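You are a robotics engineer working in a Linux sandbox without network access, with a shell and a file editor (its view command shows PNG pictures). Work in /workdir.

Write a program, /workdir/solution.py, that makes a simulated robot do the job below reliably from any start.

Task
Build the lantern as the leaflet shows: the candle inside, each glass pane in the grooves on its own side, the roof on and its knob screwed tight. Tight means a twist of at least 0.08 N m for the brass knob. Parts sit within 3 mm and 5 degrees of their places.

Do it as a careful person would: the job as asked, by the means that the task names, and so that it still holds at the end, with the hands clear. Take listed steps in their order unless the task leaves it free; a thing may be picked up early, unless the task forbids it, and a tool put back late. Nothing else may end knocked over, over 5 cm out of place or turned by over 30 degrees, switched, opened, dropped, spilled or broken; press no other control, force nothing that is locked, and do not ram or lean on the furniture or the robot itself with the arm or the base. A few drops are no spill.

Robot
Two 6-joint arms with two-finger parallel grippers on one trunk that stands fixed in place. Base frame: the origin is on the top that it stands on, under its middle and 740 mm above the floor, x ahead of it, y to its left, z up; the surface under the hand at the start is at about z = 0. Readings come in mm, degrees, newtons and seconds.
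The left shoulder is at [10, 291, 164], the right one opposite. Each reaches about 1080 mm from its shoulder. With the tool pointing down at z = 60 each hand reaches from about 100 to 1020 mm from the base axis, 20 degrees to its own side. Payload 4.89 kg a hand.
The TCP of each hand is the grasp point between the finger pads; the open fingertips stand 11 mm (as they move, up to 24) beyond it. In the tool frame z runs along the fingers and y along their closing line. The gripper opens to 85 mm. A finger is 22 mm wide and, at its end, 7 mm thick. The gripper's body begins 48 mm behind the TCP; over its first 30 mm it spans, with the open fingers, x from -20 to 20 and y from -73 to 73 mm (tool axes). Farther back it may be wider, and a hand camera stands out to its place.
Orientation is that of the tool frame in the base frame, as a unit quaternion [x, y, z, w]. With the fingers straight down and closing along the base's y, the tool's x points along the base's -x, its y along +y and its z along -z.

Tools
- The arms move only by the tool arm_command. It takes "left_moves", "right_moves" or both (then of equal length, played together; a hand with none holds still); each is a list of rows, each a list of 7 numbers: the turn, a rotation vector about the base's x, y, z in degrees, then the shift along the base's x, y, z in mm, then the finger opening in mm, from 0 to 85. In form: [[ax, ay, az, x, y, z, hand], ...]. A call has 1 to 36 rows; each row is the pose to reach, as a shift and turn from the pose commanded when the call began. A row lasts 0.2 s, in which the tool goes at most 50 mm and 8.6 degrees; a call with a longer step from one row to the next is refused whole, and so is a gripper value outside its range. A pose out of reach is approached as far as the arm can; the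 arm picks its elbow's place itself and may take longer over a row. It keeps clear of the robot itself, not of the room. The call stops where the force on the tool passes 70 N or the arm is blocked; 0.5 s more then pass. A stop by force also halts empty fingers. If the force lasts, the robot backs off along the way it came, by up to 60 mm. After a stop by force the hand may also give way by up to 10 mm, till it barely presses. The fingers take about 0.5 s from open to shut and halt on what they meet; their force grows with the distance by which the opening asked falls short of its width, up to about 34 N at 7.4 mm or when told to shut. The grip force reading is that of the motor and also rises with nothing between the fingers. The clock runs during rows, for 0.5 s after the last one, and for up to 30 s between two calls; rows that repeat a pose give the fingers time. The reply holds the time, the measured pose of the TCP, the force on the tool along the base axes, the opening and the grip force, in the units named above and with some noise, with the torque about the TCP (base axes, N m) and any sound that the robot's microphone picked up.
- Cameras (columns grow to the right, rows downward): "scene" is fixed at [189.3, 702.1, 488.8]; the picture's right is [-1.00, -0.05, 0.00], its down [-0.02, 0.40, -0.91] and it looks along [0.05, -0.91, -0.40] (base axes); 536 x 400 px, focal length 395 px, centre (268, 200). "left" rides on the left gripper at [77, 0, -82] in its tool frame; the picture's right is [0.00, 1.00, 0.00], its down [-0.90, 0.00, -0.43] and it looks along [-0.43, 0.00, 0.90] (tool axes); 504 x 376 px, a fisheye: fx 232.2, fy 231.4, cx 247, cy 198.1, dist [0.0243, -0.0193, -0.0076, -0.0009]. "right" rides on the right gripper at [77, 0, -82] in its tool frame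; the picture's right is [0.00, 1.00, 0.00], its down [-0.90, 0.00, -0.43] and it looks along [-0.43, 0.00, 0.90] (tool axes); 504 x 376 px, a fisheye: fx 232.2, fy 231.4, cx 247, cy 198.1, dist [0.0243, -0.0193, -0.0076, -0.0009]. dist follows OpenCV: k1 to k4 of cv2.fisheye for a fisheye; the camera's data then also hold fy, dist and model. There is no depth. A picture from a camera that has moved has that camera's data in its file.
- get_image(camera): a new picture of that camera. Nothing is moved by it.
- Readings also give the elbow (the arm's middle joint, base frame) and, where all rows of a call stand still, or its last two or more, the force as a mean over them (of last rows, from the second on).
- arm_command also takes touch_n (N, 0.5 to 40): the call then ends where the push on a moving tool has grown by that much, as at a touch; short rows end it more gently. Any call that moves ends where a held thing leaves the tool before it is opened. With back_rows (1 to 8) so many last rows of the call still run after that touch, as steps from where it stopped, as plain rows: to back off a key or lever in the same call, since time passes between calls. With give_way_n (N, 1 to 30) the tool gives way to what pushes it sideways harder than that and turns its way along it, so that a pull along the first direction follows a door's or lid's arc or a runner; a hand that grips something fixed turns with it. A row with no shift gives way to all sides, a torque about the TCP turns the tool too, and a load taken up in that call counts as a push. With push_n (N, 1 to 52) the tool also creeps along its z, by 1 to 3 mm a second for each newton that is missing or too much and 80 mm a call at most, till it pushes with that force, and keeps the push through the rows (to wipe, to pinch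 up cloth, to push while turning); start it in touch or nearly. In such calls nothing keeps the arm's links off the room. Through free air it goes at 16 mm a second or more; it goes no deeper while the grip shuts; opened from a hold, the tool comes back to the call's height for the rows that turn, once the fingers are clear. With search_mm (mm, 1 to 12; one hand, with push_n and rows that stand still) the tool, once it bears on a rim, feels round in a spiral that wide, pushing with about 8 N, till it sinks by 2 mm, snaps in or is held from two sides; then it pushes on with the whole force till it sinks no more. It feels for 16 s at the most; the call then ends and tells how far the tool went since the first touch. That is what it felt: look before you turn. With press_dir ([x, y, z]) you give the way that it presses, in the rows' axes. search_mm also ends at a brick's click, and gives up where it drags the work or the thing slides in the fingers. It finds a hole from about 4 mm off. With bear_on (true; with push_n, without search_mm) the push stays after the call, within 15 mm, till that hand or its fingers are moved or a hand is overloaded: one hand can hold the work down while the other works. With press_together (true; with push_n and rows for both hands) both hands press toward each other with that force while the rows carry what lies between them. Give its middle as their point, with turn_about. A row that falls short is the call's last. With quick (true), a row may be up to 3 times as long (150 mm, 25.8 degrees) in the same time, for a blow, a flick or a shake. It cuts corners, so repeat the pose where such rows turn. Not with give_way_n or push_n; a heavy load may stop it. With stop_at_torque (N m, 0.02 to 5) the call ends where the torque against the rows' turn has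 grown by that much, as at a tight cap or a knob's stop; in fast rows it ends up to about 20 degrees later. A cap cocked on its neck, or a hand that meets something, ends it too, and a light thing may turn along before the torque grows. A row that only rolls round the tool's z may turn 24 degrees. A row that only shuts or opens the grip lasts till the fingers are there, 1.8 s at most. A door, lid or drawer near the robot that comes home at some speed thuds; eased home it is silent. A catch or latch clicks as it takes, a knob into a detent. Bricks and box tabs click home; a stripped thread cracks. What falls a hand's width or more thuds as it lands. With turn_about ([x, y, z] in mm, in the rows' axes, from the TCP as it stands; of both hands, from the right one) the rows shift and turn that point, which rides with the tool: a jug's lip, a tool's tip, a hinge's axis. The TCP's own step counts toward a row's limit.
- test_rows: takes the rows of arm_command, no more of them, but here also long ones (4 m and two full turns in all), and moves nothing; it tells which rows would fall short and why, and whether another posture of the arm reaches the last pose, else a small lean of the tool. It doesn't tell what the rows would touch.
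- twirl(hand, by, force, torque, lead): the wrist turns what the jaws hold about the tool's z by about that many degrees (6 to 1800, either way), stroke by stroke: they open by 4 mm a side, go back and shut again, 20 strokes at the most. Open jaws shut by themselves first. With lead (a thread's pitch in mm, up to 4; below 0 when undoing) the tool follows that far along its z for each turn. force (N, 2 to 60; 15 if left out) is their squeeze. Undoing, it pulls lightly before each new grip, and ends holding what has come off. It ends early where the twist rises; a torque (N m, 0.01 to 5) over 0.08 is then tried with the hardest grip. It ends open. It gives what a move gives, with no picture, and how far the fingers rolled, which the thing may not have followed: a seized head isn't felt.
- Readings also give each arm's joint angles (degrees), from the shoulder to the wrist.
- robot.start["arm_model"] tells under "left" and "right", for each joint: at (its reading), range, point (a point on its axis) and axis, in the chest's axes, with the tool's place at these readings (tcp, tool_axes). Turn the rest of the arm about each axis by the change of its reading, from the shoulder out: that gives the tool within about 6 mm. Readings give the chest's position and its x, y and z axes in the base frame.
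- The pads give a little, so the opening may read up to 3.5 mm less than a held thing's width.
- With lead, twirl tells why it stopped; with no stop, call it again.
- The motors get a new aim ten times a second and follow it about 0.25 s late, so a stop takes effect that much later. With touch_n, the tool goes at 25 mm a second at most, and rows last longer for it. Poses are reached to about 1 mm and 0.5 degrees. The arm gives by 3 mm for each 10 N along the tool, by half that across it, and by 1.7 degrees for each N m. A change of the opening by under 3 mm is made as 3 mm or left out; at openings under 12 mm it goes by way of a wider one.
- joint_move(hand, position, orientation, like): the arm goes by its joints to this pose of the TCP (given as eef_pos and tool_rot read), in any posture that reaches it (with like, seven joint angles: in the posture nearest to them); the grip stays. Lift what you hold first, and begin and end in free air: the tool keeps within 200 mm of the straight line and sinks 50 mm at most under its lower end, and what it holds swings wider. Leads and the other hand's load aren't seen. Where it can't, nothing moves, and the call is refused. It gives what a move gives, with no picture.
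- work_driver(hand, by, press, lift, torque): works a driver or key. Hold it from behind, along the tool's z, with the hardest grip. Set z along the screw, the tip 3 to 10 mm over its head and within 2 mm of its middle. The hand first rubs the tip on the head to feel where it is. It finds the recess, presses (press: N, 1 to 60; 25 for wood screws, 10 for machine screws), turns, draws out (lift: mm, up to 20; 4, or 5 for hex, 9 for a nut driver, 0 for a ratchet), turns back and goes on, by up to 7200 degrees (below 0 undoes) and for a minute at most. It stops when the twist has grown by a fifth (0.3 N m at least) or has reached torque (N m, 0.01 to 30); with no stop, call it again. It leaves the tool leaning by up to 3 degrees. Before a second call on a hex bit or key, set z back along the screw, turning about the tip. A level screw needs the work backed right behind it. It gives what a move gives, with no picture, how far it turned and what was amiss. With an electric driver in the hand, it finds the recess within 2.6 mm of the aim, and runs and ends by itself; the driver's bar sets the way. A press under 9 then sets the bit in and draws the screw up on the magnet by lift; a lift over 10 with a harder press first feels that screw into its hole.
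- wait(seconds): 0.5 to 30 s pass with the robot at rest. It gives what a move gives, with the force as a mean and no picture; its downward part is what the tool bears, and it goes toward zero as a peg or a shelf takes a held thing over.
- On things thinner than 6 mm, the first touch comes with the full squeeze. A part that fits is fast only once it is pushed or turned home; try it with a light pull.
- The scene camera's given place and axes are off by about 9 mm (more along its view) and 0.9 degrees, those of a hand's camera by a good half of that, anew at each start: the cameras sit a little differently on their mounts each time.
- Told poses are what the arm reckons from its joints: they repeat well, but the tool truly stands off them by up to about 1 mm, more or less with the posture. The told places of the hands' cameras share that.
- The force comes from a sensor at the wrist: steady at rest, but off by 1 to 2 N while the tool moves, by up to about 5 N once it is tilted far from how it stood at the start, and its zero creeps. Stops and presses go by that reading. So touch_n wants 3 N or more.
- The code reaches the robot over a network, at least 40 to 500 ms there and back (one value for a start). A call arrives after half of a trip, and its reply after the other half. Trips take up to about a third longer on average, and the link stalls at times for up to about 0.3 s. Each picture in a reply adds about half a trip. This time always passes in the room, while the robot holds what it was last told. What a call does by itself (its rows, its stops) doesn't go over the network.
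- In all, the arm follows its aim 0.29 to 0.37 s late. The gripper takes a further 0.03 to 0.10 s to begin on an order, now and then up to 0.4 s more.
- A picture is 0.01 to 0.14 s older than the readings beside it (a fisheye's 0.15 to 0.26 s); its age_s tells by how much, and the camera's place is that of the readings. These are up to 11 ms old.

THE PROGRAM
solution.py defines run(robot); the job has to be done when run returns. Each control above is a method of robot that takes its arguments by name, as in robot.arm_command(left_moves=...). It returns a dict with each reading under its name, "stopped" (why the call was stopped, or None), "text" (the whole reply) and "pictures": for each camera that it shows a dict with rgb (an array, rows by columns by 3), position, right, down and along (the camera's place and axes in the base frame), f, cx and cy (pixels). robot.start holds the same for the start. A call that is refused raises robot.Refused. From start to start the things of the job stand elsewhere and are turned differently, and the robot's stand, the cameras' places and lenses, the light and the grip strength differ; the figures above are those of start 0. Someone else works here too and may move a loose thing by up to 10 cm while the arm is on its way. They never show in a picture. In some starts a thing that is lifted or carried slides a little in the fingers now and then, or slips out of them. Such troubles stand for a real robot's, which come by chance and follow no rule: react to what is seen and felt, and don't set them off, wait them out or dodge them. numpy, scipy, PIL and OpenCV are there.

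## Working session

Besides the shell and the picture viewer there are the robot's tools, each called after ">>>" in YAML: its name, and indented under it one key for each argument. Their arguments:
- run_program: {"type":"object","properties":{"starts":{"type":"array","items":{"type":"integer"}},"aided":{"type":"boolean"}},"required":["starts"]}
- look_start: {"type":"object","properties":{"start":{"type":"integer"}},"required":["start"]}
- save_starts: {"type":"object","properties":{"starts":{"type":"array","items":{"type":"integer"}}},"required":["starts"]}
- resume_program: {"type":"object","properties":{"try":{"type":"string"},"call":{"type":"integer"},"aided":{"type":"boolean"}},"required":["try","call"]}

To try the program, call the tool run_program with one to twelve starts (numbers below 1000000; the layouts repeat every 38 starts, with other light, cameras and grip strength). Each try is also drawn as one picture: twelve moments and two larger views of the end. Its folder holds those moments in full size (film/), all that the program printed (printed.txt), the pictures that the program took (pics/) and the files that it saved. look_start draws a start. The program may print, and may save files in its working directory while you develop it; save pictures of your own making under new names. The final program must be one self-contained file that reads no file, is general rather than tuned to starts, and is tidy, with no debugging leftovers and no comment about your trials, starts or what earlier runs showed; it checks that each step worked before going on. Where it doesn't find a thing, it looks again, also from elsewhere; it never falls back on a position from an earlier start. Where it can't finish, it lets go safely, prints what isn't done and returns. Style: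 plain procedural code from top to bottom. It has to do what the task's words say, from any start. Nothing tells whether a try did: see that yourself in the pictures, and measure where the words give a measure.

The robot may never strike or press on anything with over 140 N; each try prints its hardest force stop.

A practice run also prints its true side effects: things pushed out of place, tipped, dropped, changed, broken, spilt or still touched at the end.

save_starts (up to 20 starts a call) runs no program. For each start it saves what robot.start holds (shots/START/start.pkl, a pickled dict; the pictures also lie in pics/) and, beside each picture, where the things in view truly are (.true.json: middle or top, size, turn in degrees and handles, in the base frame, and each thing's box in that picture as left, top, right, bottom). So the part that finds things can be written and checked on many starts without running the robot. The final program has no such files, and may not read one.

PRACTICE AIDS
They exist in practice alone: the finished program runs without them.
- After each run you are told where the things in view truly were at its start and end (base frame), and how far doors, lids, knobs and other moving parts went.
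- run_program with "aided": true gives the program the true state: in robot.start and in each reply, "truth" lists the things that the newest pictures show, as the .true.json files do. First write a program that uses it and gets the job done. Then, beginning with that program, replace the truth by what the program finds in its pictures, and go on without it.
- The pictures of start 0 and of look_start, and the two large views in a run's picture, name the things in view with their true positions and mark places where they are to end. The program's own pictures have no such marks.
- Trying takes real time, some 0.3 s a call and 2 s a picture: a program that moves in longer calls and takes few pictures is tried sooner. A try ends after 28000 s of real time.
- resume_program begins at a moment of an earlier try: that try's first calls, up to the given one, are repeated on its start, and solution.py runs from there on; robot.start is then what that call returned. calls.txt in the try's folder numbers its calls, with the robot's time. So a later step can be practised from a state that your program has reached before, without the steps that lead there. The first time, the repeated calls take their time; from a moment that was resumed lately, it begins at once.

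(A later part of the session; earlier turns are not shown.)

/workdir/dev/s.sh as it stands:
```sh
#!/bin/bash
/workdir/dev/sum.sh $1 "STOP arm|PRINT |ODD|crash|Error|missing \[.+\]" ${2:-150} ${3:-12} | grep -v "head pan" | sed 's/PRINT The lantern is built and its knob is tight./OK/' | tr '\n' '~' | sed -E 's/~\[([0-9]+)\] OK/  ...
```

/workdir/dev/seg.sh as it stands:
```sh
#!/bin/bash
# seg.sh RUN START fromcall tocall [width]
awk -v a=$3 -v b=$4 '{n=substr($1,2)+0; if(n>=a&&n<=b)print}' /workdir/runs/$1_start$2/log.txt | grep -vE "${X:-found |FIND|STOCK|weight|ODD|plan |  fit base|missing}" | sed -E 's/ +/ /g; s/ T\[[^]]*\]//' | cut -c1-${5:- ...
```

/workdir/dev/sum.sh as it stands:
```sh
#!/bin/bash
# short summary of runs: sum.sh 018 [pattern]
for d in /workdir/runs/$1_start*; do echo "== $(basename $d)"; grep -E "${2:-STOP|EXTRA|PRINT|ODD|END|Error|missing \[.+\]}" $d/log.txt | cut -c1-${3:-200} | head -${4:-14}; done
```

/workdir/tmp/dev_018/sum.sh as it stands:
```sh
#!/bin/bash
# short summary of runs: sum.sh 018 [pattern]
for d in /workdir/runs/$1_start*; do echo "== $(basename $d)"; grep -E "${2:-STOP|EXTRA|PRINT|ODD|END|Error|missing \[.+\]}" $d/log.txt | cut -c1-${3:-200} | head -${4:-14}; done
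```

```bash
cd /workdir; cat dev/rescue.py
```

```text
# ---------------------------------------------------------------- picking up a part that has fallen

SIDE_WIDTH = {"candle": 37, "post": 16, "pane": 82}
SIDE_HEIGHTS = {"candle": [-5], "post": [65, 45, 25], "pane": [54, 40, 26]}
SIDE_DEPTH = {"candle": 15, "post": 17, "pane": 11}
RESTING = {"candle": 19, "post": 8, "pane": 1.5}


def laid(name, pose):
    """The pose of a lying part with its x made level and its y up, and flat on the table if it nearly is."""
    middle = waist_of(name, pose)[:3, 3]
    if abs(90 - tilt_of(pose)) < 6 and middle[2] < RESTING[kind(name)] + 5:
        axes = spin(heading(pose[:3, 2])) @ turn([0, 90, 0])
        pose = frame(at_height(middle, RESTING[kind(name)]), axes) @ frame(-UP * WAIST[kind(name)])
    return rolled_level(name, pose)


def side_grips(name):
    """Poses of the tool, in the frame of a laid part, at which it holds the part with its camera toward the foot."""
    return [frame([0, SIDE_DEPTH[kind(name)], height], spin(-90) @ turn([0, 90, 0])) for height in SIDE_HEIGHTS[kind(name)]]


def pick_room(hand, name, goal, gap):
    """Room for the hand on its way along its own z to the goal; little if the tool leans far."""
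    poses = [goal @ frame(-back * UP) for back in (3, 25, 55)]
    poses += [raised(poses[-1], height) for height in (140, travel_height(60))]
    return min(clearance(hand, poses, gap, [name]).min(), 50 - tilt_of(goal @ frame([0, 0, 0], DOWN)), 12)


def pushes_along(body, shift):
    """Poses of the shut fingers behind a body, on the table or on a low support; each with its stroke and a cost."""
    way, middle = shift / np.linalg.norm(shift), body.mean(0)
    across = np.cross(UP, way)
    for aside in (0, 24, -24):
        lane = body[np.abs((body - middle) @ across - aside) < 9]
        if len(lane):
            rear = lane[np.argmin(lane @ way)]
            for back, floor, yaw in lattice((15, 26), (0, 22) if rear[2] > 21 else (0,), range(0, 360, 45)):
                tips = at_height(middle + aside * across + ((rear - middle) @ way - back) * way, floor + 4)
                for lean, toward in ((0, 0), (26, 0), (26, 55), (26, -55)):
                    pose = frame(tips + 0.15 * lean * UP, turn(lean * spin(toward) @ across) @ spin(heading(way) + yaw) @ DOWN)
                    yield pose @ frame(-24 * UP), shift + (back - 10) * way, 0.1 * (abs(aside) + lean)


def push_free(name, pose):
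    """Push the part with the shut fingers, past what stands around it, to where it has more room."""
    x, y, low, high = BLOCKS[kind(name)][0]
    body = apply(pose, lattice(np.linspace(-x, x, 2 + x // 6), np.linspace(-y, y, 2 + y // 6), np.linspace(low, high, 12)))
    obstacles = blocks(state["things"], [name]) + STAND

    def room(points):
        return from_blocks(np.c_[points, np.zeros(len(points))][:, None], obstacles)

    def merit(shift):
        rubbing = sum(np.maximum(np.minimum(room(body), 5) - room(body + t * shift), 0).mean() for t in (0.1, 0.3, 0.6, 1))
        return np.minimum(room((body + shift) * [1, 1, 0] + 5 * UP), 35).mean() - 15 * rubbing

    ways = []
    for shift in sorted(np.r_[ring(50, 0, 24), ring(25, 0, 12)], key=merit)[-8:]:
        pushes, worth = list(pushes_along(body, shift)), merit(shift)
        down = [shifted(start @ frame(-min(rise, 45) * UP), max(0, rise - 45) * UP) for start, _, _ in pushes for rise in (0, 20, 45, 130)]
        along = [shifted(start, t * push) for start, push, _ in pushes for t in (0.35, 0.7, 1)]
        for hand in HANDS:
            spaces = np.minimum(clearance(hand, down, 0).reshape(-1, 4).min(1), clearance(hand, along, 0, [name]).reshape(-1, 3).min(1))
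            ways += [(worth + 0.5 * min(space, 6) - cost - turn_cost(start, state[hand]["aim"]), hand, start, push)
                     for space, (start, push, cost) in zip(spaces, pushes) if space > 1]
    if not ways:
        raise Trouble(f"no arm can get at the {name}")
    _, hand, start, push = max(ways, key=lambda way: way[0])
    state["hand"] = hand
    travel(hand, start @ frame(-45 * UP), gap=0)
    if move(hand, start, *steps_between(start, shifted(start, -9 * UP), 1), step=3, touch_n=3.5):
        go(hand, shifted(state[hand]["aim"], 0.8 * UP))
    move(hand, shifted(state[hand]["aim"], push), step=4, touch_n=8)
    go(hand, shifted(state[hand]["aim"], -0.1 * push), shifted(state[hand]["aim"], 50 * UP - 0.1 * push), step=10)


def pick_up(name, pose, views):
    """Grip a part that leans by its top and one that lies by its sides; returns whether there was room for that."""
    lying, gap = tilt_of(pose) > 40, OPENING[kind(name)]
    width, grips = WIDTH[kind(name)], [grip for _, grip in grips_of(name)]
    offers = dict.fromkeys(HANDS, [])
    if lying:
        if name == "roof" or kind(name) == "pane" and abs(pose[2, 0]) > 0.12:
            return False
        straight = [grip for cost, grip in grips_of(name) if cost == 0]
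        offers = {hand: [(best_place(OTHER[hand], name, grip, places_of(name))[0], grip) for grip in straight] for hand in HANDS}
        width, grips = SIDE_WIDTH[kind(name)], side_grips(name)
        gap, pose = min(85, width + 12), laid(name, pose)
    ways = []
    for hand in HANDS:
        for grip in grips:
            placing = max(merit for merit, _ in offers[hand]) if lying else best_place(hand, name, grip, places_of(name))[0]
            room = pick_room(hand, name, pose @ grip, gap)
            if room > 1.5 and all(gap_between(pose @ grip, failed)[0] > 8 for failed in state["failed grips"]):
                ways.append((room + min(placing, 8) + 0.1 * grip[2, 3] + (hand == state["hand"]), hand, grip))
    if not ways:
        return False
    _, hand, grip = max(ways, key=lambda way: way[0])
    state["hand"] = hand
    travel(hand, pose @ grip @ frame(-55 * UP), gap=gap)
    views = [look(hand)]
    pose = fit_edges(views, name, pose, (2, 0.3, 2, 0.2, 2, 0) if lying else (2, 2, 0.3, 0.2, 0.2, 2), (3, 1.5), waist_of(name, pose))[0]
    goal = pose @ grip
    state["failed grips"].append(goal)
    settle(hand, goal @ frame(-12 * UP), np.zeros(3), 0.5)
    if move(hand, state[hand]["aim"] @ frame(UP * (12 + 6 * lying)), step=1, touch_n=4) and kind(name) != "pane":
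        go(hand, state[hand]["aim"] @ frame(-2.5 * UP))
    move(hand, gap=width - 9 if width > 60 else 0, rest=2)
    deeper = (np.linalg.inv(goal) @ tool_pose(hand))[2, 3]
    state[hand]["held"] = {"name": name, "grip": grip @ frame(deeper * UP), "from": state[hand]["aim"], "width": width,
                           "by top": not lying, "offers": offers[hand]}
    state["things"].pop(name)
    check_hold(hand)
    go(hand, shifted(state[hand]["aim"], 30 * UP), step=5)
    check_hold(hand)
    state["failed grips"].clear()
    return True


def leaning(point, toward, lean, yaw):
    """The tool with the point between its fingertips, leaning toward a heading and closing across that."""
    return standing(point, toward) @ frame([0, 0, 0], turn([0, lean, 0])) @ pointing_down(17 * UP, yaw)


def turn_over(pose):
    """Grip the fallen knob with the tool leaning toward its top and set it down in the open, leaning the other way.

    Returns whether there was room for that.
    """
    head, tilt, gap = apply(pose, 14 * UP), tilt_of(pose), OPENING["knob"]
    towards = range(0, 360, 30) if tilt > 160 else [heading(pose[:3, 2])]
    ways = [(pick_room(hand, "knob", leaning(head, toward, lean, yaw), gap), hand, toward, lean, yaw)
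            for hand, toward, lean, yaw in product(HANDS, towards, (28, 14, 0), (180, 0))]
    room, hand, toward, lean, yaw = max(ways, key=lambda way: min(way[0], 6) * 8 + way[3] + way[4] / 12 + (way[1] == state["hand"]))
    if room < 1.5:
        return False
    goal, state["hand"] = leaning(head, toward, lean, yaw), hand
    spots = level_grid(vec(350, 100 * SIDE[hand]), vec(90, 240), 30, 14).reshape(-1, 3)
    spots = spots[np.argsort(from_blocks(np.c_[spots, 0 * spots[:, 0]][:, None], blocks(state["things"], ["knob"]) + STAND))[-12:]]
    ends = [(back, leaning(spot, toward, max(lean - tilt, -back), yaw))
            for back, spot, toward in product((55, 38), spots, range(0, 360, 45))]
    rooms = clearance(hand, [shifted(end, rise * UP) for _, end in ends for rise in (0, 100, 240)], gap, ["knob"]).reshape(-1, 3).min(1)
    end = ends[np.argmax([8 * min(room, 8) + back - turn_cost(end, goal) for room, (back, end) in zip(rooms, ends)])][1]
    travel(hand, goal @ frame(-55 * UP), gap=gap)
    settle(hand, goal @ frame(-20 * UP), np.zeros(3), 0.6)
    go(hand, state[hand]["aim"] @ frame(20 * UP), step=3, touch_n=5)
    go(hand, gap=0, rest=2)
    state[hand]["held"] = {"name": "knob", "grip": np.linalg.inv(state["things"].pop("knob")) @ goal, "from": end,
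                           "width": WIDTH["knob"], "by top": False}
    check_hold(hand)
    set_down(hand)
    return True


def hand_over(giver):
    """Hold the part upright for the other hand, which takes it by its top."""
    things, taker, held = state["things"], OTHER[giver], state[giver]["held"]
    name = held["name"]
    travel(giver, pointing_down([380, 0, 350], -30 * SIDE[giver]))
    go(giver, state[giver]["aim"] @ frame([0, 0, 0], turn([0, -90, 0])))
    check_hold(giver)
    things[name] = tool_pose(giver) @ np.linalg.inv(held["grip"])

    def best_offer():
        rooms = clearance(taker, [things[name] @ grip for _, grip in held["offers"]], OPENING[kind(name)], [name])
        return things[name] @ held["offers"][np.argmax(np.minimum(rooms, 12) + [merit for merit, _ in held["offers"]])][1]

    for _ in range(2):
        pose, goal = approach(taker, name, np.linalg.inv(things[name]) @ best_offer())
        if gap_between(goal, best_offer())[1] < 45:
            break
    grasp(taker, name, pose, goal, frame(at_height(held["from"][:3, 3], GRIP_HEIGHT[kind(name)]), goal[:3, :3]))
    check_hold(taker)
    let_go(giver)
    state["hand"] = taker
    go(giver, state[giver]["aim"] @ frame(-70 * UP), step=15)
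    make_way_for(taker)
    things.pop(name)
    look_at_load(taker, JUST_GRIPPED)


def check_place(name, place):
    """Look from close by whether a part has dropped into its place."""
    base = state["things"]["base"]
    _, hand, grip = max(((best_place(hand, name, grip, [place])[0] - cost, hand, grip)
                         for hand in HANDS for cost, grip in grips_of(name)), key=lambda way: way[0])
    state["hand"] = hand
    go(hand, gap=OPENING[kind(name)])
    confirm(hand, name, place, shifted(base @ place @ grip, 52 * UP))


def recover(name):
    """Find a part that may have fallen, and pick it up unless it stands upright."""
    things = state["things"]
    spot, score = spot_fallen(name, state["views"])
    if score < 0.5 and name in things:
        if kind(name) == "post":
            return state["doubtful"].discard(name)
        spot = waist_of(name, things[name])
    elif score < 0.38:
        place = max(places_of(name), key=lambda place: mark_score(name, things["base"] @ place, state["views"]))
        if kind(name) == "post" or mark_score(name, things["base"] @ place, state["views"]) < 0.2:
            raise Trouble(f"the {name} is not to be seen")
        return check_place(name, place)
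    things.pop(name, None)
    pose, shares, views = examine(name, spot)
    things[name] = pose
    for place in places_of(name) if kind(name) in ("candle", "pane") and lean_of(pose) < 4 else []:
        if gap_between(waist_of(name, pose), waist_of(name, things["base"] @ place))[0] < 3.5:
            return check_place(name, place)
    guess = standing(waist_of(name, pose)[:3, 3], heading(pose[:3, 1]) - 90)
    upright, upright_shares = stand_on_table_or_holder(name, guess, views)
    if name == "knob":
        least = 0.35 if lean_of(pose) < 42 and np.median([hole_depth(pose, view) for view in views]) < 0.4 else np.inf
    else:
        least = 0.35 if lean_of(pose) < 6 else max(0.6, shares.mean())
    if upright_shares.mean() > least:
        state["doubtful"].discard(name)
        return record(name, upright)
    if shares.mean() < 0.25:
        raise Trouble(f"cannot make out how the {name} lies")
    if name == "knob" and turn_over(pose):
        raise Trouble("the knob had to be turned over")
    righted = None if name == "knob" else right_way_up(name, pose, views)
    if righted is None or not pick_up(name, righted, views):
        push_free(name, pose)
        raise Trouble(f"the {name} had to be pushed into the open")
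```

```bash
cd /workdir; X="  fit |ends |weight|grooves|found " dev/seg.sh 059 196 495 642 190; X="  fit base|grooves|found " dev/seg.sh 059 201 316 365 190 | grep -v "fit " | head -20
```

```text
[503] PUT right grip [ 1.05 0.19 25.5 ] y-149.98 l[0.18 0.12]
[504] STOP arm_command stopped in row 1 (right hand): the held thing left the tool; the commanded pose is now the measured one
[504] PRINT At the knob: the right arm stopped: stopped in row 1 (right hand): the held thing left the tool; the commanded pose is now the measured one.
[504] STOCK r t806.8 p[380.8, 200.5, 59.6] F[0.2, -0.6, -0.2] gap 0.0 knob
[540] FIND [86, 87, 88, 89, 90, 91, 92, 93]
[540] missing []
[540] SPOT knob [384. 200. 14.] yaw 0 score 0.89
[552] search knob [94, 95, 96] [380.4 201.1 12.1] tilt 160.0 | err [-0.5 0.1 1.4] yaw 0.0 tilt 0
[564] search knob [94, 95, 96, 97, 98, 99] [380.2 201.3 12.6] tilt 153.7 | err [-0.8 0.8 1.8] yaw 0.0 tilt 0
[564] TAKE knob cpu 96
[564] plan knob 11.3 left lean 0
[581] PUT left grip [ 0.4 -0.08 25.96] y179.78 l[-0.37 0. ]
[598] peck knob off [ 0.1 -0.7] -> above -1.3 l t957.8 p[279.1, -13.9, 213.2] F[-1.1, 1.3, 0.9] gap 25.7
[603] shows knob True False
[607] shows knob True False
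[610] EXTRA twirl {'fingers rolled': 900.0, 'strokes': 6}
[615] shows knob True False
[624] EXTRA twirl {'fingers rolled': 900.0, 'strokes': 6}
[630] shows knob True False
[639] STOP twirl the twist at the wrist rose to the torque asked for
[639] EXTRA twirl {'fingers rolled': 340.0, 'strokes': 4}
[642] PRINT The lantern is built and its knob is tight.
[642] END ok 1150.3 cpu 99
[319] peck yellow off [-0.8 -0.5] -> above 1.0 l t537.4 p[199.9, 196.4, 115.5] F[-0.9, 0.0, 0.4] gap 2.8
[325] shows yellow True 0.6357867543497613
[325] TAKE green cpu 70
[325] plan green 5.6 left lean 15
[325] PRINT At the green: no free way for the left arm.
[325] STOCK l t544.2 p[239.5, 248.5, 188.1] F[-0.1, 0.3, 0.0] gap 20.0 None
[360] FIND [61, 62, 63, 64, 65, 66, 67, 68]
[360] missing []
[360] TAKE green cpu 85
[360] plan green 5.3 right lean 15
```

```bash
cd /workdir; for r in 040 047 050 051 052 055 056 059; do for d in runs/${r}_*; do grep -h "PRINT At" $d/log.txt | sed -E 's/^\[[0-9]+\] PRINT //; s/post [0-9]/post/g; s/(red|yellow|green|blue)/pane/g; s/(left|right) (arm|hand)/arm/g; s/row [0-9]+/row/' | cut -c1-110 | sort -u; done; done | sort | uniq -c | sort -rn; ls -d runs/0{40,47,50,51,52,55,56,59}_* | wc -l
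```

```text
      8 At the candle: the candle is not where it was.
      5 At the roof: the roof is not where it was.
      5 At the roof: the arm stopped: stopped in row (arm): the held thing left the tool; the commanded pose is now th
      4 At the post: the arm stopped: stopped in row (arm): the held thing left the tool; the commanded pose is now th
      4 At the knob: the knob is not where it was.
      3 At the roof: the base is not where it was.
      3 At the pane: no free way for the arm.
      3 At the knob: the arm stopped: stopped in row (arm): the held thing left the tool; the commanded pose is now th
      2 At the post: the post is not to be seen.
      2 At the pane: the arm stopped: it fell short.
      1 At the roof: the roof is not between the fingers.
      1 At the roof: no arm can get at the roof.
      1 At the post: the post is not where it was.
      1 At the post: the post is not to be seen in its place.
      1 At the post: the post had to be pushed into the open.
      1 At the post: the post does not go in.
      1 At the post: cannot tell where a post's grooves are.
      1 At the post: cannot make out how the post lies.
      1 At the pane: the pane does not go in.
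      1 At the knob: the knob is not between the fingers.
      1 At the knob: the knob had to be turned over.
      1 At the knob: the knob had to be pushed into the open.
      1 At the candle: the arm stopped: it fell short.
96
```

>>> run_program:
  starts: [202,203,204,205,206,207,208,209,210,211,212,213]
  aided: true

```text
start 202: the program ran to its end; ended at 1046 s after 529 calls; force stops 0; side effects: none; picture: runs/060_start202/film.png
truly, at the start (base frame, mm): lantern base middle [187.0, -64.0, 15.0], turned -82.0 degrees; grooved post middle [438.0, -78.0, 71.0], turned 76.0 degrees; grooved post middle [427.0, -124.0, 71.0], turned 166.0 degrees; grooved post middle [416.0, -171.0, 71.0], turned 76.0 degrees; grooved post middle [404.0, -218.0, 71.0], turned 166.0 degrees; battery candle middle [114.0, -190.0, 17.0], turned -109.0 degrees; glass pane middle [234.0, 167.0, 60.0], turned -65.0 degrees; glass pane middle [389.0, 178.0, 60.0], turned -73.0 degrees; glass pane middle [185.0, 270.0, 60.0], turned -65.0 degrees; glass pane middle [425.0, 70.0, 60.0], turned -73.0 degrees; copper roof middle [272.0, -326.0, 32.0], turned 102.0 degrees; brass knob middle [85.0, -128.0, 13.0], turned -151.0 degrees; lantern leaflet middle [637.0, 47.0, 133.0], turned -101.0 degrees; pane holder middle [407.0, 124.0, 10.0], turned -73.0 degrees; post holder middle [421.0, -148.0, 11.0], turned -104.0 degrees
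truly, at the end (base frame, mm): lantern base middle [185.0, -62.0, 15.0], turned -88.0 degrees; grooved post middle [141.0, -109.0, 69.0], turned 3.0 degrees; grooved post middle [227.0, -16.0, 69.0], turned -178.0 degrees; grooved post middle [138.0, -19.0, 69.0], turned -88.0 degrees; grooved post middle [231.0, -106.0, 69.0], turned 93.0 degrees; battery candle middle [184.0, -63.0, 39.0], turned -107.0 degrees; glass pane middle [186.0, -108.0, 76.0], turned -177.0 degrees; glass pane middle [229.0, -60.0, 76.0], turned -87.0 degrees; glass pane middle [139.0, -64.0, 76.0], turned -88.0 degrees; copper roof middle [184.0, -62.0, 157.0], turned -177.0 degrees; brass knob middle [184.0, -62.0, 191.0], turned -145.0 degrees

start 203: the program ran to its end; ended at 1271 s after 619 calls; force stops 0; side effects: none; picture: runs/060_start203/film.png
truly, at the start (base frame, mm): lantern base middle [314.0, 53.0, 15.0], turned 130.0 degrees; grooved post middle [382.0, -115.0, 71.0], turned 84.0 degrees; grooved post middle [377.0, -163.0, 71.0], turned 174.0 degrees; grooved post middle [373.0, -211.0, 71.0], turned 84.0 degrees; grooved post middle [368.0, -259.0, 71.0], turned 174.0 degrees; battery candle middle [534.0, -289.0, 17.0], turned -136.0 degrees; glass pane middle [108.0, 170.0, 60.0], turned -105.0 degrees; glass pane middle [409.0, 351.0, 60.0], turned -91.0 degrees; glass pane middle [137.0, 280.0, 60.0], turned -105.0 degrees; glass pane middle [409.0, 237.0, 60.0], turned -91.0 degrees; copper roof middle [248.0, -214.0, 32.0], turned 84.0 degrees; brass knob middle [107.0, 27.0, 13.0], turned -156.0 degrees; pane holder middle [409.0, 294.0, 10.0], turned -91.0 degrees; lantern leaflet middle [608.0, 54.0, 133.0], turned -92.0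 degrees; post holder middle [375.0, -187.0, 11.0], turned -96.0 degrees; pane holder middle [121.0, 225.0, 10.0], turned -105.0 degrees
truly, at the end (base frame, mm): lantern base middle [313.0, 53.0, 15.0], turned 120.0 degrees; grooved post middle [252.0, 69.0, 69.0], turned -59.0 degrees; grooved post middle [298.0, -8.0, 69.0], turned 30.0 degrees; glass pane middle [275.0, 30.0, 76.0], turned 121.0 degrees; copper roof middle [313.0, 54.0, 157.0], turned -59.0 degrees; brass knob middle [313.0, 54.0, 191.0], turned 60.0 degrees

start 204: the program ran to its end; ended at 1177 s after 537 calls; force stops 0; side effects: none; picture: runs/060_start204/film.png
truly, at the start (base frame, mm): lantern base middle [235.0, 67.0, 15.0], turned -88.0 degrees; grooved post middle [465.0, -53.0, 71.0], turned 73.0 degrees; grooved post middle [450.0, -99.0, 71.0], turned 163.0 degrees; grooved post middle [436.0, -145.0, 71.0], turned 73.0 degrees; grooved post middle [422.0, -191.0, 71.0], turned 163.0 degrees; battery candle middle [196.0, 196.0, 17.0], turned -14.0 degrees; glass pane middle [227.0, 305.0, 60.0], turned -74.0 degrees; glass pane middle [335.0, 410.0, 60.0], turned -96.0 degrees; glass pane middle [195.0, 415.0, 60.0], turned -74.0 degrees; glass pane middle [326.0, 296.0, 60.0], turned -96.0 degrees; copper roof middle [92.0, -238.0, 32.0], turned -28.0 degrees; brass knob middle [364.0, 196.0, 13.0], turned -121.0 degrees; pane holder middle [331.0, 353.0, 10.0], turned -96.0 degrees; lantern leaflet middle [640.0, 48.0, 133.0], turned -86.0 degrees; post holder middle [443.0, -122.0, 11.0], turned -107.0 degrees; pane holder middle [210.0, 359.0, 10.0], turned -74.0 degrees
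truly, at the end (base frame, mm): lantern base middle [232.0, 67.0, 15.0], turned -97.0 degrees; grooved post middle [182.0, 28.0, 69.0], turned -7.0 degrees; grooved post middle [282.0, 106.0, 69.0], turned 173.0 degrees; grooved post middle [193.0, 117.0, 69.0], turned -97.0 degrees; grooved post middle [272.0, 17.0, 69.0], turned 84.0 degrees; battery candle middle [232.0, 66.0, 39.0], turned -20.0 degrees; glass pane middle [227.0, 22.0, 76.0], turned -7.0 degrees; glass pane middle [277.0, 62.0, 76.0], turned 83.0 degrees; glass pane middle [187.0, 72.0, 76.0], turned 83.0 degrees; copper roof middle [232.0, 67.0, 157.0], turned -6.0 degrees; brass knob middle [232.0, 67.0, 191.0], turned -64.0 degrees

start 205: the program ran to its end; ended at 1010 s after 509 calls; force stops 0; side effects: none; picture: runs/060_start205/film.png
truly, at the start (base frame, mm): lantern base middle [319.0, -15.0, 15.0], turned 76.0 degrees; grooved post middle [406.0, -174.0, 71.0], turned 76.0 degrees; grooved post middle [394.0, -220.0, 71.0], turned 166.0 degrees; grooved post middle [382.0, -267.0, 71.0], turned 76.0 degrees; grooved post middle [370.0, -313.0, 71.0], turned 166.0 degrees; battery candle middle [112.0, -173.0, 17.0], turned 66.0 degrees; glass pane middle [240.0, 175.0, 60.0], turned -105.0 degrees; glass pane middle [436.0, 250.0, 60.0], turned -84.0 degrees; glass pane middle [269.0, 286.0, 60.0], turned -105.0 degrees; glass pane middle [452.0, 137.0, 60.0], turned -84.0 degrees; copper roof middle [227.0, -345.0, 32.0], turned 20.0 degrees; brass knob middle [458.0, -412.0, 13.0], turned -136.0 degrees; lantern leaflet middle [622.0, -95.0, 133.0], turned -96.0 degrees; pane holder middle [444.0, 194.0, 10.0], turned -84.0 degrees; post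 holder middle [388.0, -243.0, 11.0], turned -104.0 degrees; pane holder middle [253.0, 231.0, 10.0], turned -105.0 degrees
truly, at the end (base frame, mm): lantern base middle [318.0, -15.0, 15.0], turned 76.0 degrees; grooved post middle [285.0, 40.0, 69.0], turned -105.0 degrees; grooved post middle [263.0, -48.0, 69.0], turned -14.0 degrees; grooved post middle [372.0, 18.0, 69.0], turned 167.0 degrees; glass pane middle [328.0, 29.0, 76.0], turned 166.0 degrees; glass pane middle [274.0, -4.0, 76.0], turned -104.0 degrees; glass pane middle [307.0, -59.0, 76.0], turned 166.0 degrees; copper roof middle [318.0, -15.0, 157.0], turned 77.0 degrees; brass knob middle [318.0, -15.0, 191.0], turned 179.0 degrees

start 206: the program ran to its end; ended at 1104 s after 540 calls; force stops 0; side effects: none; picture: runs/060_start206/film.png
truly, at the start (base frame, mm): lantern base middle [220.0, -55.0, 15.0], turned -129.0 degrees; grooved post middle [388.0, -199.0, 71.0], turned 86.0 degrees; grooved post middle [384.0, -247.0, 71.0], turned 176.0 degrees; grooved post middle [380.0, -295.0, 71.0], turned 86.0 degrees; grooved post middle [376.0, -343.0, 71.0], turned 176.0 degrees; battery candle middle [349.0, -33.0, 17.0], turned -59.0 degrees; glass pane middle [180.0, 149.0, 60.0], turned -88.0 degrees; glass pane middle [427.0, 180.0, 60.0], turned -83.0 degrees; glass pane middle [177.0, 263.0, 60.0], turned -88.0 degrees; glass pane middle [445.0, 67.0, 60.0], turned -83.0 degrees; copper roof middle [253.0, -256.0, 32.0], turned 169.0 degrees; brass knob middle [342.0, 37.0, 13.0], turned 18.0 degrees; pane holder middle [436.0, 123.0, 10.0], turned -83.0 degrees; lantern leaflet middle [623.0, -39.0, 133.0], turned -90.0 degrees; post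 holder middle [382.0, -271.0, 11.0], turned -94.0 degrees; pane holder middle [177.0, 206.0, 10.0], turned -88.0 degrees
truly, at the end (base frame, mm): lantern base middle [220.0, -54.0, 15.0], turned -129.0 degrees; grooved post middle [283.0, -48.0, 69.0], turned 141.0 degrees; grooved post middle [226.0, -118.0, 69.0], turned 52.0 degrees; grooved post middle [213.0, 9.0, 69.0], turned -129.0 degrees; grooved post middle [157.0, -61.0, 69.0], turned -39.0 degrees; battery candle middle [220.0, -54.0, 39.0], turned -69.0 degrees; glass pane middle [255.0, -83.0, 76.0], turned -129.0 degrees; glass pane middle [248.0, -19.0, 76.0], turned 141.0 degrees; glass pane middle [185.0, -26.0, 76.0], turned 51.0 degrees; glass pane middle [191.0, -89.0, 76.0], turned 141.0 degrees; copper roof middle [220.0, -54.0, 157.0], turned 142.0 degrees; brass knob middle [220.0, -54.0, 191.0], turned 10.0 degrees

start 207: the program ran to its end; ended at 977 s after 506 calls; force stops 0; side effects: none; picture: runs/060_start207/film.png
truly, at the start (base frame, mm): lantern base middle [306.0, 20.0, 15.0], turned -149.0 degrees; grooved post middle [430.0, -113.0, 71.0], turned 71.0 degrees; grooved post middle [414.0, -158.0, 71.0], turned 161.0 degrees; grooved post middle [399.0, -204.0, 71.0], turned 71.0 degrees; grooved post middle [383.0, -249.0, 71.0], turned 161.0 degrees; battery candle middle [188.0, 155.0, 17.0], turned -29.0 degrees; glass pane middle [264.0, 256.0, 60.0], turned -62.0 degrees; glass pane middle [381.0, 370.0, 60.0], turned -92.0 degrees; glass pane middle [211.0, 357.0, 60.0], turned -62.0 degrees; glass pane middle [380.0, 256.0, 60.0], turned -92.0 degrees; copper roof middle [252.0, -266.0, 32.0], turned 11.0 degrees; brass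 knob middle [430.0, 120.0, 13.0], turned -28.0 degrees; lantern leaflet middle [609.0, 11.0, 133.0], turned -97.0 degrees; post holder middle [407.0, -181.0, 11.0], turned -109.0 degrees; pane holder middle [380.0, 313.0, 10.0], turned -92.0 degrees
truly, at the end (base frame, mm): lantern base middle [307.0, 19.0, 15.0], turned -160.0 degrees; grooved post middle [280.0, -39.0, 69.0], turned 20.0 degrees; grooved post middle [365.0, -8.0, 69.0], turned 110.0 degrees; grooved post middle [333.0, 77.0, 69.0], turned -159.0 degrees; grooved post middle [249.0, 45.0, 69.0], turned -70.0 degrees; battery candle middle [306.0, 19.0, 39.0], turned -68.0 degrees; glass pane middle [323.0, -23.0, 76.0], turned 20.0 degrees; glass pane middle [349.0, 35.0, 76.0], turned 110.0 degrees; glass pane middle [265.0, 3.0, 76.0], turned 111.0 degrees; copper roof middle [307.0, 19.0, 157.0], turned 111.0 degrees; brass knob middle [307.0, 19.0, 191.0], turned -63.0 degrees

start 208: the program ran to its end; ended at 1124 s after 583 calls; force stops 0; side effects: none; picture: runs/060_start208/film.png
truly, at the start (base frame, mm): lantern base middle [262.0, -36.0, 15.0], turned 145.0 degrees; grooved post middle [370.0, -222.0, 71.0], turned 103.0 degrees; grooved post middle [381.0, -268.0, 71.0], turned -167.0 degrees; grooved post middle [392.0, -315.0, 71.0], turned 103.0 degrees; grooved post middle [403.0, -362.0, 71.0], turned -167.0 degrees; battery candle middle [451.0, -88.0, 17.0], turned -128.0 degrees; glass pane middle [251.0, 169.0, 60.0], turned -89.0 degrees; glass pane middle [449.0, 257.0, 60.0], turned -89.0 degrees; glass pane middle [249.0, 283.0, 60.0], turned -89.0 degrees; glass pane middle [454.0, 143.0, 60.0], turned -89.0 degrees; copper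 roof middle [110.0, -247.0, 32.0], turned 121.0 degrees; brass knob middle [552.0, -338.0, 13.0], turned 81.0 degrees; post holder middle [387.0, -292.0, 11.0], turned -77.0 degrees; pane holder middle [451.0, 200.0, 10.0], turned -89.0 degrees; lantern leaflet middle [639.0, 35.0, 133.0], turned -92.0 degrees; pane holder middle [249.0, 226.0, 10.0], turned -89.0 degrees
truly, at the end (base frame, mm): lantern base middle [261.0, -37.0, 15.0], turned 137.0 degrees; grooved post middle [325.0, -35.0, 69.0], turned 138.0 degrees; grooved post middle [259.0, 27.0, 69.0], turned -133.0 degrees; grooved post middle [264.0, -100.0, 69.0], turned 47.0 degrees; grooved post middle [198.0, -39.0, 69.0], turned -43.0 degrees; glass pane middle [292.0, -4.0, 76.0], turned 137.0 degrees; glass pane middle [228.0, -6.0, 76.0], turned 47.0 degrees; glass pane middle [231.0, -70.0, 76.0], turned 137.0 degrees; copper roof middle [261.0, -37.0, 157.0], turned 138.0 degrees; brass knob middle [261.0, -37.0, 191.0], turned 72.0 degrees

start 209: the program ran to its end; ended at 1151 s after 522 calls; force stops 0; side effects: none; picture: runs/060_start209/film.png
truly, at the start (base frame, mm): lantern base middle [107.0, 167.0, 15.0], turned -1.0 degrees; grooved post middle [324.0, -86.0, 71.0], turned 93.0 degrees; grooved post middle [326.0, -134.0, 71.0], turned -177.0 degrees; grooved post middle [328.0, -182.0, 71.0], turned 93.0 degrees; grooved post middle [331.0, -230.0, 71.0], turned -177.0 degrees; battery candle middle [252.0, 33.0, 17.0], turned 168.0 degrees; glass pane middle [229.0, 267.0, 60.0], turned -89.0 degrees; glass pane middle [348.0, 316.0, 60.0], turned -95.0 degrees; glass pane middle [228.0, 381.0, 60.0], turned -89.0 degrees; glass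 pane middle [341.0, 202.0, 60.0], turned -95.0 degrees; copper roof middle [88.0, -167.0, 32.0], turned -143.0 degrees; brass knob middle [211.0, 91.0, 13.0], turned 77.0 degrees; lantern leaflet middle [536.0, 75.0, 133.0], turned -82.0 degrees; pane holder middle [344.0, 259.0, 10.0], turned -95.0 degrees; pane holder middle [227.0, 324.0, 10.0], turned -89.0 degrees; post holder middle [327.0, -158.0, 11.0], turned -87.0 degrees
truly, at the end (base frame, mm): lantern base middle [107.0, 167.0, 15.0], turned -13.0 degrees; grooved post middle [53.0, 133.0, 69.0], turned -13.0 degrees; grooved post middle [140.0, 113.0, 69.0], turned 78.0 degrees; grooved post middle [160.0, 201.0, 69.0], turned 167.0 degrees; grooved post middle [73.0, 221.0, 69.0], turned -102.0 degrees; battery candle middle [106.0, 166.0, 39.0], turned -173.0 degrees; glass pane middle [151.0, 157.0, 76.0], turned 77.0 degrees; glass pane middle [116.0, 211.0, 76.0], turned -12.0 degrees; glass pane middle [63.0, 177.0, 76.0], turned -103.0 degrees; glass pane middle [97.0, 123.0, 76.0], turned 168.0 degrees; copper roof middle [107.0, 167.0, 157.0], turned 168.0 degrees; brass knob middle [107.0, 167.0, 191.0], turned 41.0 degrees

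start 210: the program ran to its end; ended at 1090 s after 545 calls; force stops 0; side effects: none; picture: runs/060_start210/film.png
truly, at the start (base frame, mm): lantern base middle [388.0, 39.0, 15.0], turned 81.0 degrees; grooved post middle [388.0, -107.0, 71.0], turned 98.0 degrees; grooved post middle [395.0, -154.0, 71.0], turned -172.0 degrees; grooved post middle [402.0, -202.0, 71.0], turned 98.0 degrees; grooved post middle [408.0, -249.0, 71.0], turned -172.0 degrees; battery candle middle [253.0, -93.0, 17.0], turned -168.0 degrees; glass pane middle [108.0, 119.0, 60.0], turned -99.0 degrees; glass pane middle [420.0, 290.0, 60.0], turned -94.0 degrees; glass pane middle [125.0, 232.0, 60.0], turned -99.0 degrees; glass pane middle [415.0, 176.0, 60.0], turned -94.0 degrees; copper roof middle [137.0, -227.0, 32.0], turned -50.0 degrees; brass knob middle [511.0, -345.0, 13.0], turned -167.0 degrees; lantern leaflet middle [618.0, -57.0, 133.0], turned -87.0 degrees; pane holder middle [417.0, 233.0, 10.0], turned -94.0 degrees; post holder middle [398.0, -178.0, 11.0], turned -82.0 degrees
truly, at the end (base frame, mm): lantern base middle [388.0, 39.0, 15.0], turned 81.0 degrees; grooved post middle [425.0, -13.0, 69.0], turned 81.0 degrees; grooved post middle [351.0, 90.0, 69.0], turned -99.0 degrees; grooved post middle [336.0, 1.0, 69.0], turned -9.0 degrees; glass pane middle [343.0, 46.0, 76.0], turned -99.0 degrees; glass pane middle [381.0, -6.0, 76.0], turned 171.0 degrees; copper roof middle [388.0, 39.0, 157.0], turned -9.0 degrees; brass knob middle [388.0, 39.0, 191.0], turned -141.0 degrees

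start 211: the program ran to its end; ended at 1089 s after 564 calls; force stops 0; side effects: none; picture: runs/060_start211/film.png
truly, at the start (base frame, mm): lantern base middle [425.0, -12.0, 15.0], turned 155.0 degrees; grooved post middle [407.0, -192.0, 71.0], turned 92.0 degrees; grooved post middle [409.0, -240.0, 71.0], turned -178.0 degrees; grooved post middle [410.0, -288.0, 71.0], turned 92.0 degrees; grooved post middle [412.0, -336.0, 71.0], turned -178.0 degrees; glass pane middle [236.0, 121.0, 60.0], turned -72.0 degrees; glass pane middle [409.0, 291.0, 60.0], turned -120.0 degrees; glass pane middle [201.0, 230.0, 60.0], turned -72.0 degrees; glass pane middle [354.0, 191.0, 60.0], turned -120.0 degrees; copper roof middle [234.0, -261.0, 32.0], turned -96.0 degrees; brass knob middle [210.0, -47.0, 13.0], turned -12.0 degrees; lantern leaflet middle [636.0, 19.0, 133.0], turned -91.0 degrees; pane holder middle [382.0, 241.0, 10.0], turned -120.0 degrees; post holder middle [410.0, -264.0, 11.0], turned -88.0 degrees; pane holder middle [218.0, 175.0, 10.0], turned -72.0 degrees
truly, at the end (base frame, mm): lantern base middle [425.0, -12.0, 15.0], turned 142.0 degrees; grooved post middle [362.0, -20.0, 69.0], turned -38.0 degrees; grooved post middle [417.0, 51.0, 69.0], turned -127.0 degrees; grooved post middle [432.0, -75.0, 69.0], turned 53.0 degrees; grooved post middle [488.0, -4.0, 69.0], turned 142.0 degrees; battery candle middle [424.0, -12.0, 39.0], turned -137.0 degrees; glass pane middle [460.0, -40.0, 76.0], turned 52.0 degrees; glass pane middle [452.0, 24.0, 76.0], turned 142.0 degrees; glass pane middle [389.0, 15.0, 76.0], turned 52.0 degrees; glass pane middle [397.0, -48.0, 76.0], turned 142.0 degrees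; copper roof middle [425.0, -12.0, 157.0], turned -37.0 degrees; brass knob middle [425.0, -12.0, 191.0], turned -11.0 degrees

start 212: the program ran to its end; ended at 1125 s after 531 calls; force stops 0; side effects: none; picture: runs/060_start212/film.png
truly, at the start (base frame, mm): lantern base middle [197.0, 63.0, 15.0], turned 173.0 degrees; grooved post middle [387.0, -119.0, 71.0], turned 99.0 degrees; grooved post middle [395.0, -166.0, 71.0], turned -171.0 degrees; grooved post middle [403.0, -213.0, 71.0], turned 99.0 degrees; grooved post middle [410.0, -261.0, 71.0], turned -171.0 degrees; battery candle middle [384.0, 13.0, 17.0], turned -100.0 degrees; glass pane middle [262.0, 214.0, 60.0], turned -74.0 degrees; glass pane middle [349.0, 253.0, 60.0], turned -91.0 degrees; glass pane middle [231.0, 323.0, 60.0], turned -74.0 degrees; glass pane middle [351.0, 139.0, 60.0], turned -91.0 degrees; copper roof middle [217.0, -110.0, 32.0], turned -171.0 degrees; brass knob middle [485.0, 245.0, 13.0], turned 125.0 degrees; lantern leaflet middle [611.0, -10.0, 133.0], turned -92.0 degrees; post holder middle [399.0, -190.0, 11.0], turned -81.0 degrees; pane holder middle [350.0, 196.0, 10.0], turned -91.0 degrees; pane holder middle [245.0, 268.0, 10.0], turned -74.0 degrees
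truly, at the end (base frame, mm): lantern base middle [197.0, 64.0, 15.0], turned 173.0 degrees; grooved post middle [236.0, 13.0, 69.0], turned 83.0 degrees; grooved post middle [158.0, 114.0, 69.0], turned -97.0 degrees; grooved post middle [147.0, 25.0, 69.0], turned -7.0 degrees; grooved post middle [248.0, 103.0, 69.0], turned 173.0 degrees; battery candle middle [197.0, 63.0, 39.0], turned -77.0 degrees; glass pane middle [242.0, 58.0, 76.0], turned 83.0 degrees; glass pane middle [203.0, 109.0, 76.0], turned 173.0 degrees; glass pane middle [152.0, 70.0, 76.0], turned 83.0 degrees; glass pane middle [191.0, 19.0, 76.0], turned 173.0 degrees; copper roof middle [197.0, 64.0, 157.0], turned 173.0 degrees; brass knob middle [197.0, 64.0, 191.0], turned 151.0 degrees

start 213: the program ran to its end; ended at 1669 s after 875 calls; force stops 0; side effects: none; picture: runs/060_start213/film.png
truly, at the start (base frame, mm): lantern base middle [222.0, -4.0, 15.0], turned 96.0 degrees; grooved post middle [421.0, -128.0, 71.0], turned 101.0 degrees; grooved post middle [430.0, -175.0, 71.0], turned -169.0 degrees; grooved post middle [439.0, -222.0, 71.0], turned 101.0 degrees; grooved post middle [449.0, -269.0, 71.0], turned -169.0 degrees; battery candle middle [338.0, -8.0, 17.0], turned -139.0 degrees; glass pane middle [256.0, 173.0, 60.0], turned -103.0 degrees; glass pane middle [428.0, 206.0, 60.0], turned -85.0 degrees; glass pane middle [281.0, 284.0, 60.0], turned -103.0 degrees; glass pane middle [440.0, 92.0, 60.0], turned -85.0 degrees; copper roof middle [145.0, -178.0, 32.0], turned -33.0 degrees; brass knob middle [107.0, 124.0, 13.0], turned -16.0 degrees; lantern leaflet middle [605.0, -101.0, 133.0], turned -91.0 degrees; post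 holder middle [435.0, -199.0, 11.0], turned -79.0 degrees; pane holder middle [434.0, 149.0, 10.0], turned -85.0 degrees
truly, at the end (base frame, mm): lantern base middle [220.0, 19.0, 15.0], turned 102.0 degrees; copper roof middle [220.0, 19.0, 157.0], turned 13.0 degrees; brass knob middle [220.0, 19.0, 191.0], turned 2.0 degrees
```

```bash
cd /workdir; dev/s.sh 060 170 16; for d in runs/060_*; do echo $d $(grep -c peck $d/log.txt) $(grep -c SOUND $d/log.txt); done | tr '\n' ';'
```

```text
== 060_start202 OK@529
== 060_start203
[459] STOP arm_command stopped in row 4 (left hand): the held thing left the tool; the commanded pose is now the measured one
[459] PRINT At the roof: the left arm stopped: stopped in row 4 (left hand): the held thing left the tool; the commanded pose is now the measured one. OK@619
== 060_start204 OK@537
== 060_start205 OK@509
== 060_start206 OK@540
== 060_start207 OK@506
== 060_start208
[431] STOP arm_command stopped in row 6 (right hand): the held thing left the tool; the commanded pose is now the measured one
[431] PRINT At the roof: the right arm stopped: stopped in row 6 (right hand): the held thing left the tool; the commanded pose is now the measured one. OK@583
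== 060_start209 OK@522
== 060_start210
[433] PRINT At the roof: the base is not where it was.
[450] missing ['roof', 'leaflet'] OK@545
== 060_start211
[76] PRINT At the candle: the candle is not where it was. OK@564
== 060_start212 OK@531
== 060_start213
[355] PRINT At the yellow: the base is not where it was.
[372] missing ['yellow']
[422] PRINT At the yellow: the base is not where it was.
[439]   ODD {'name': 'glass pane', 'centre': [156.0, -12.0, 271.0], 'size': [82.0, 3.0, 108.0], 'yaw': -180.0, 'tilt': 7, 'foot_top_z': [212.0, 329.0]}
[439]   ODD {'name': 'glass pane', 'centre': [257.0, 268.0, 250.0], 'size': [82.0, 3.0, 108.0], 'yaw': -180.0, 'tilt': 7, 'foot_top_z': [191.0, 308.0]}
[439]   ODD {'name': 'glass pane', 'centre': [387.0, 268.0, 290.0], 'size': [82.0, 3.0, 108.0], 'yaw': -180.0, 'tilt': 7, 'foot_top_z': [232.0, 349.0]}
[439]   ODD {'name': 'glass pane', 'centre': [346.0, 28.0, 290.0], 'size': [82.0, 3.0, 108.0], 'yaw': -180.0, 'tilt': 7, 'foot_top_z': [232.0, 349.0]}
[439] missing ['yellow', 'leaflet']
[589] PRINT At the yellow: the yellow does not go in.
[611]   ODD {'name': 'glass pane', 'centre': [428.0, 205.0, 67.0], 'size': [82.0, 3.0, 108.0], 'yaw': -85.0, 'tilt': 11, 'foot_top_z': [6.0, 128.0]}
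[629]   ODD {'name': 'glass pane', 'centre': [428.0, 205.0, 67.0], 'size': [82.0, 3.0, 108.0], 'yaw': -85.0, 'tilt': 11, 'foot_top_z': [6.0, 128.0]} OK@875
runs/060_start202 11 1;runs/060_start203 11 2;runs/060_start204 11 0;runs/060_start205 11 0;runs/060_start206 11 0;runs/060_start207 11 0;runs/060_start208 11 0;runs/060_start209 11 1;runs/060_start210 11 0;runs/060_start211 11 0;runs/060_start212 11 0;runs/060_start213 29 7;
```

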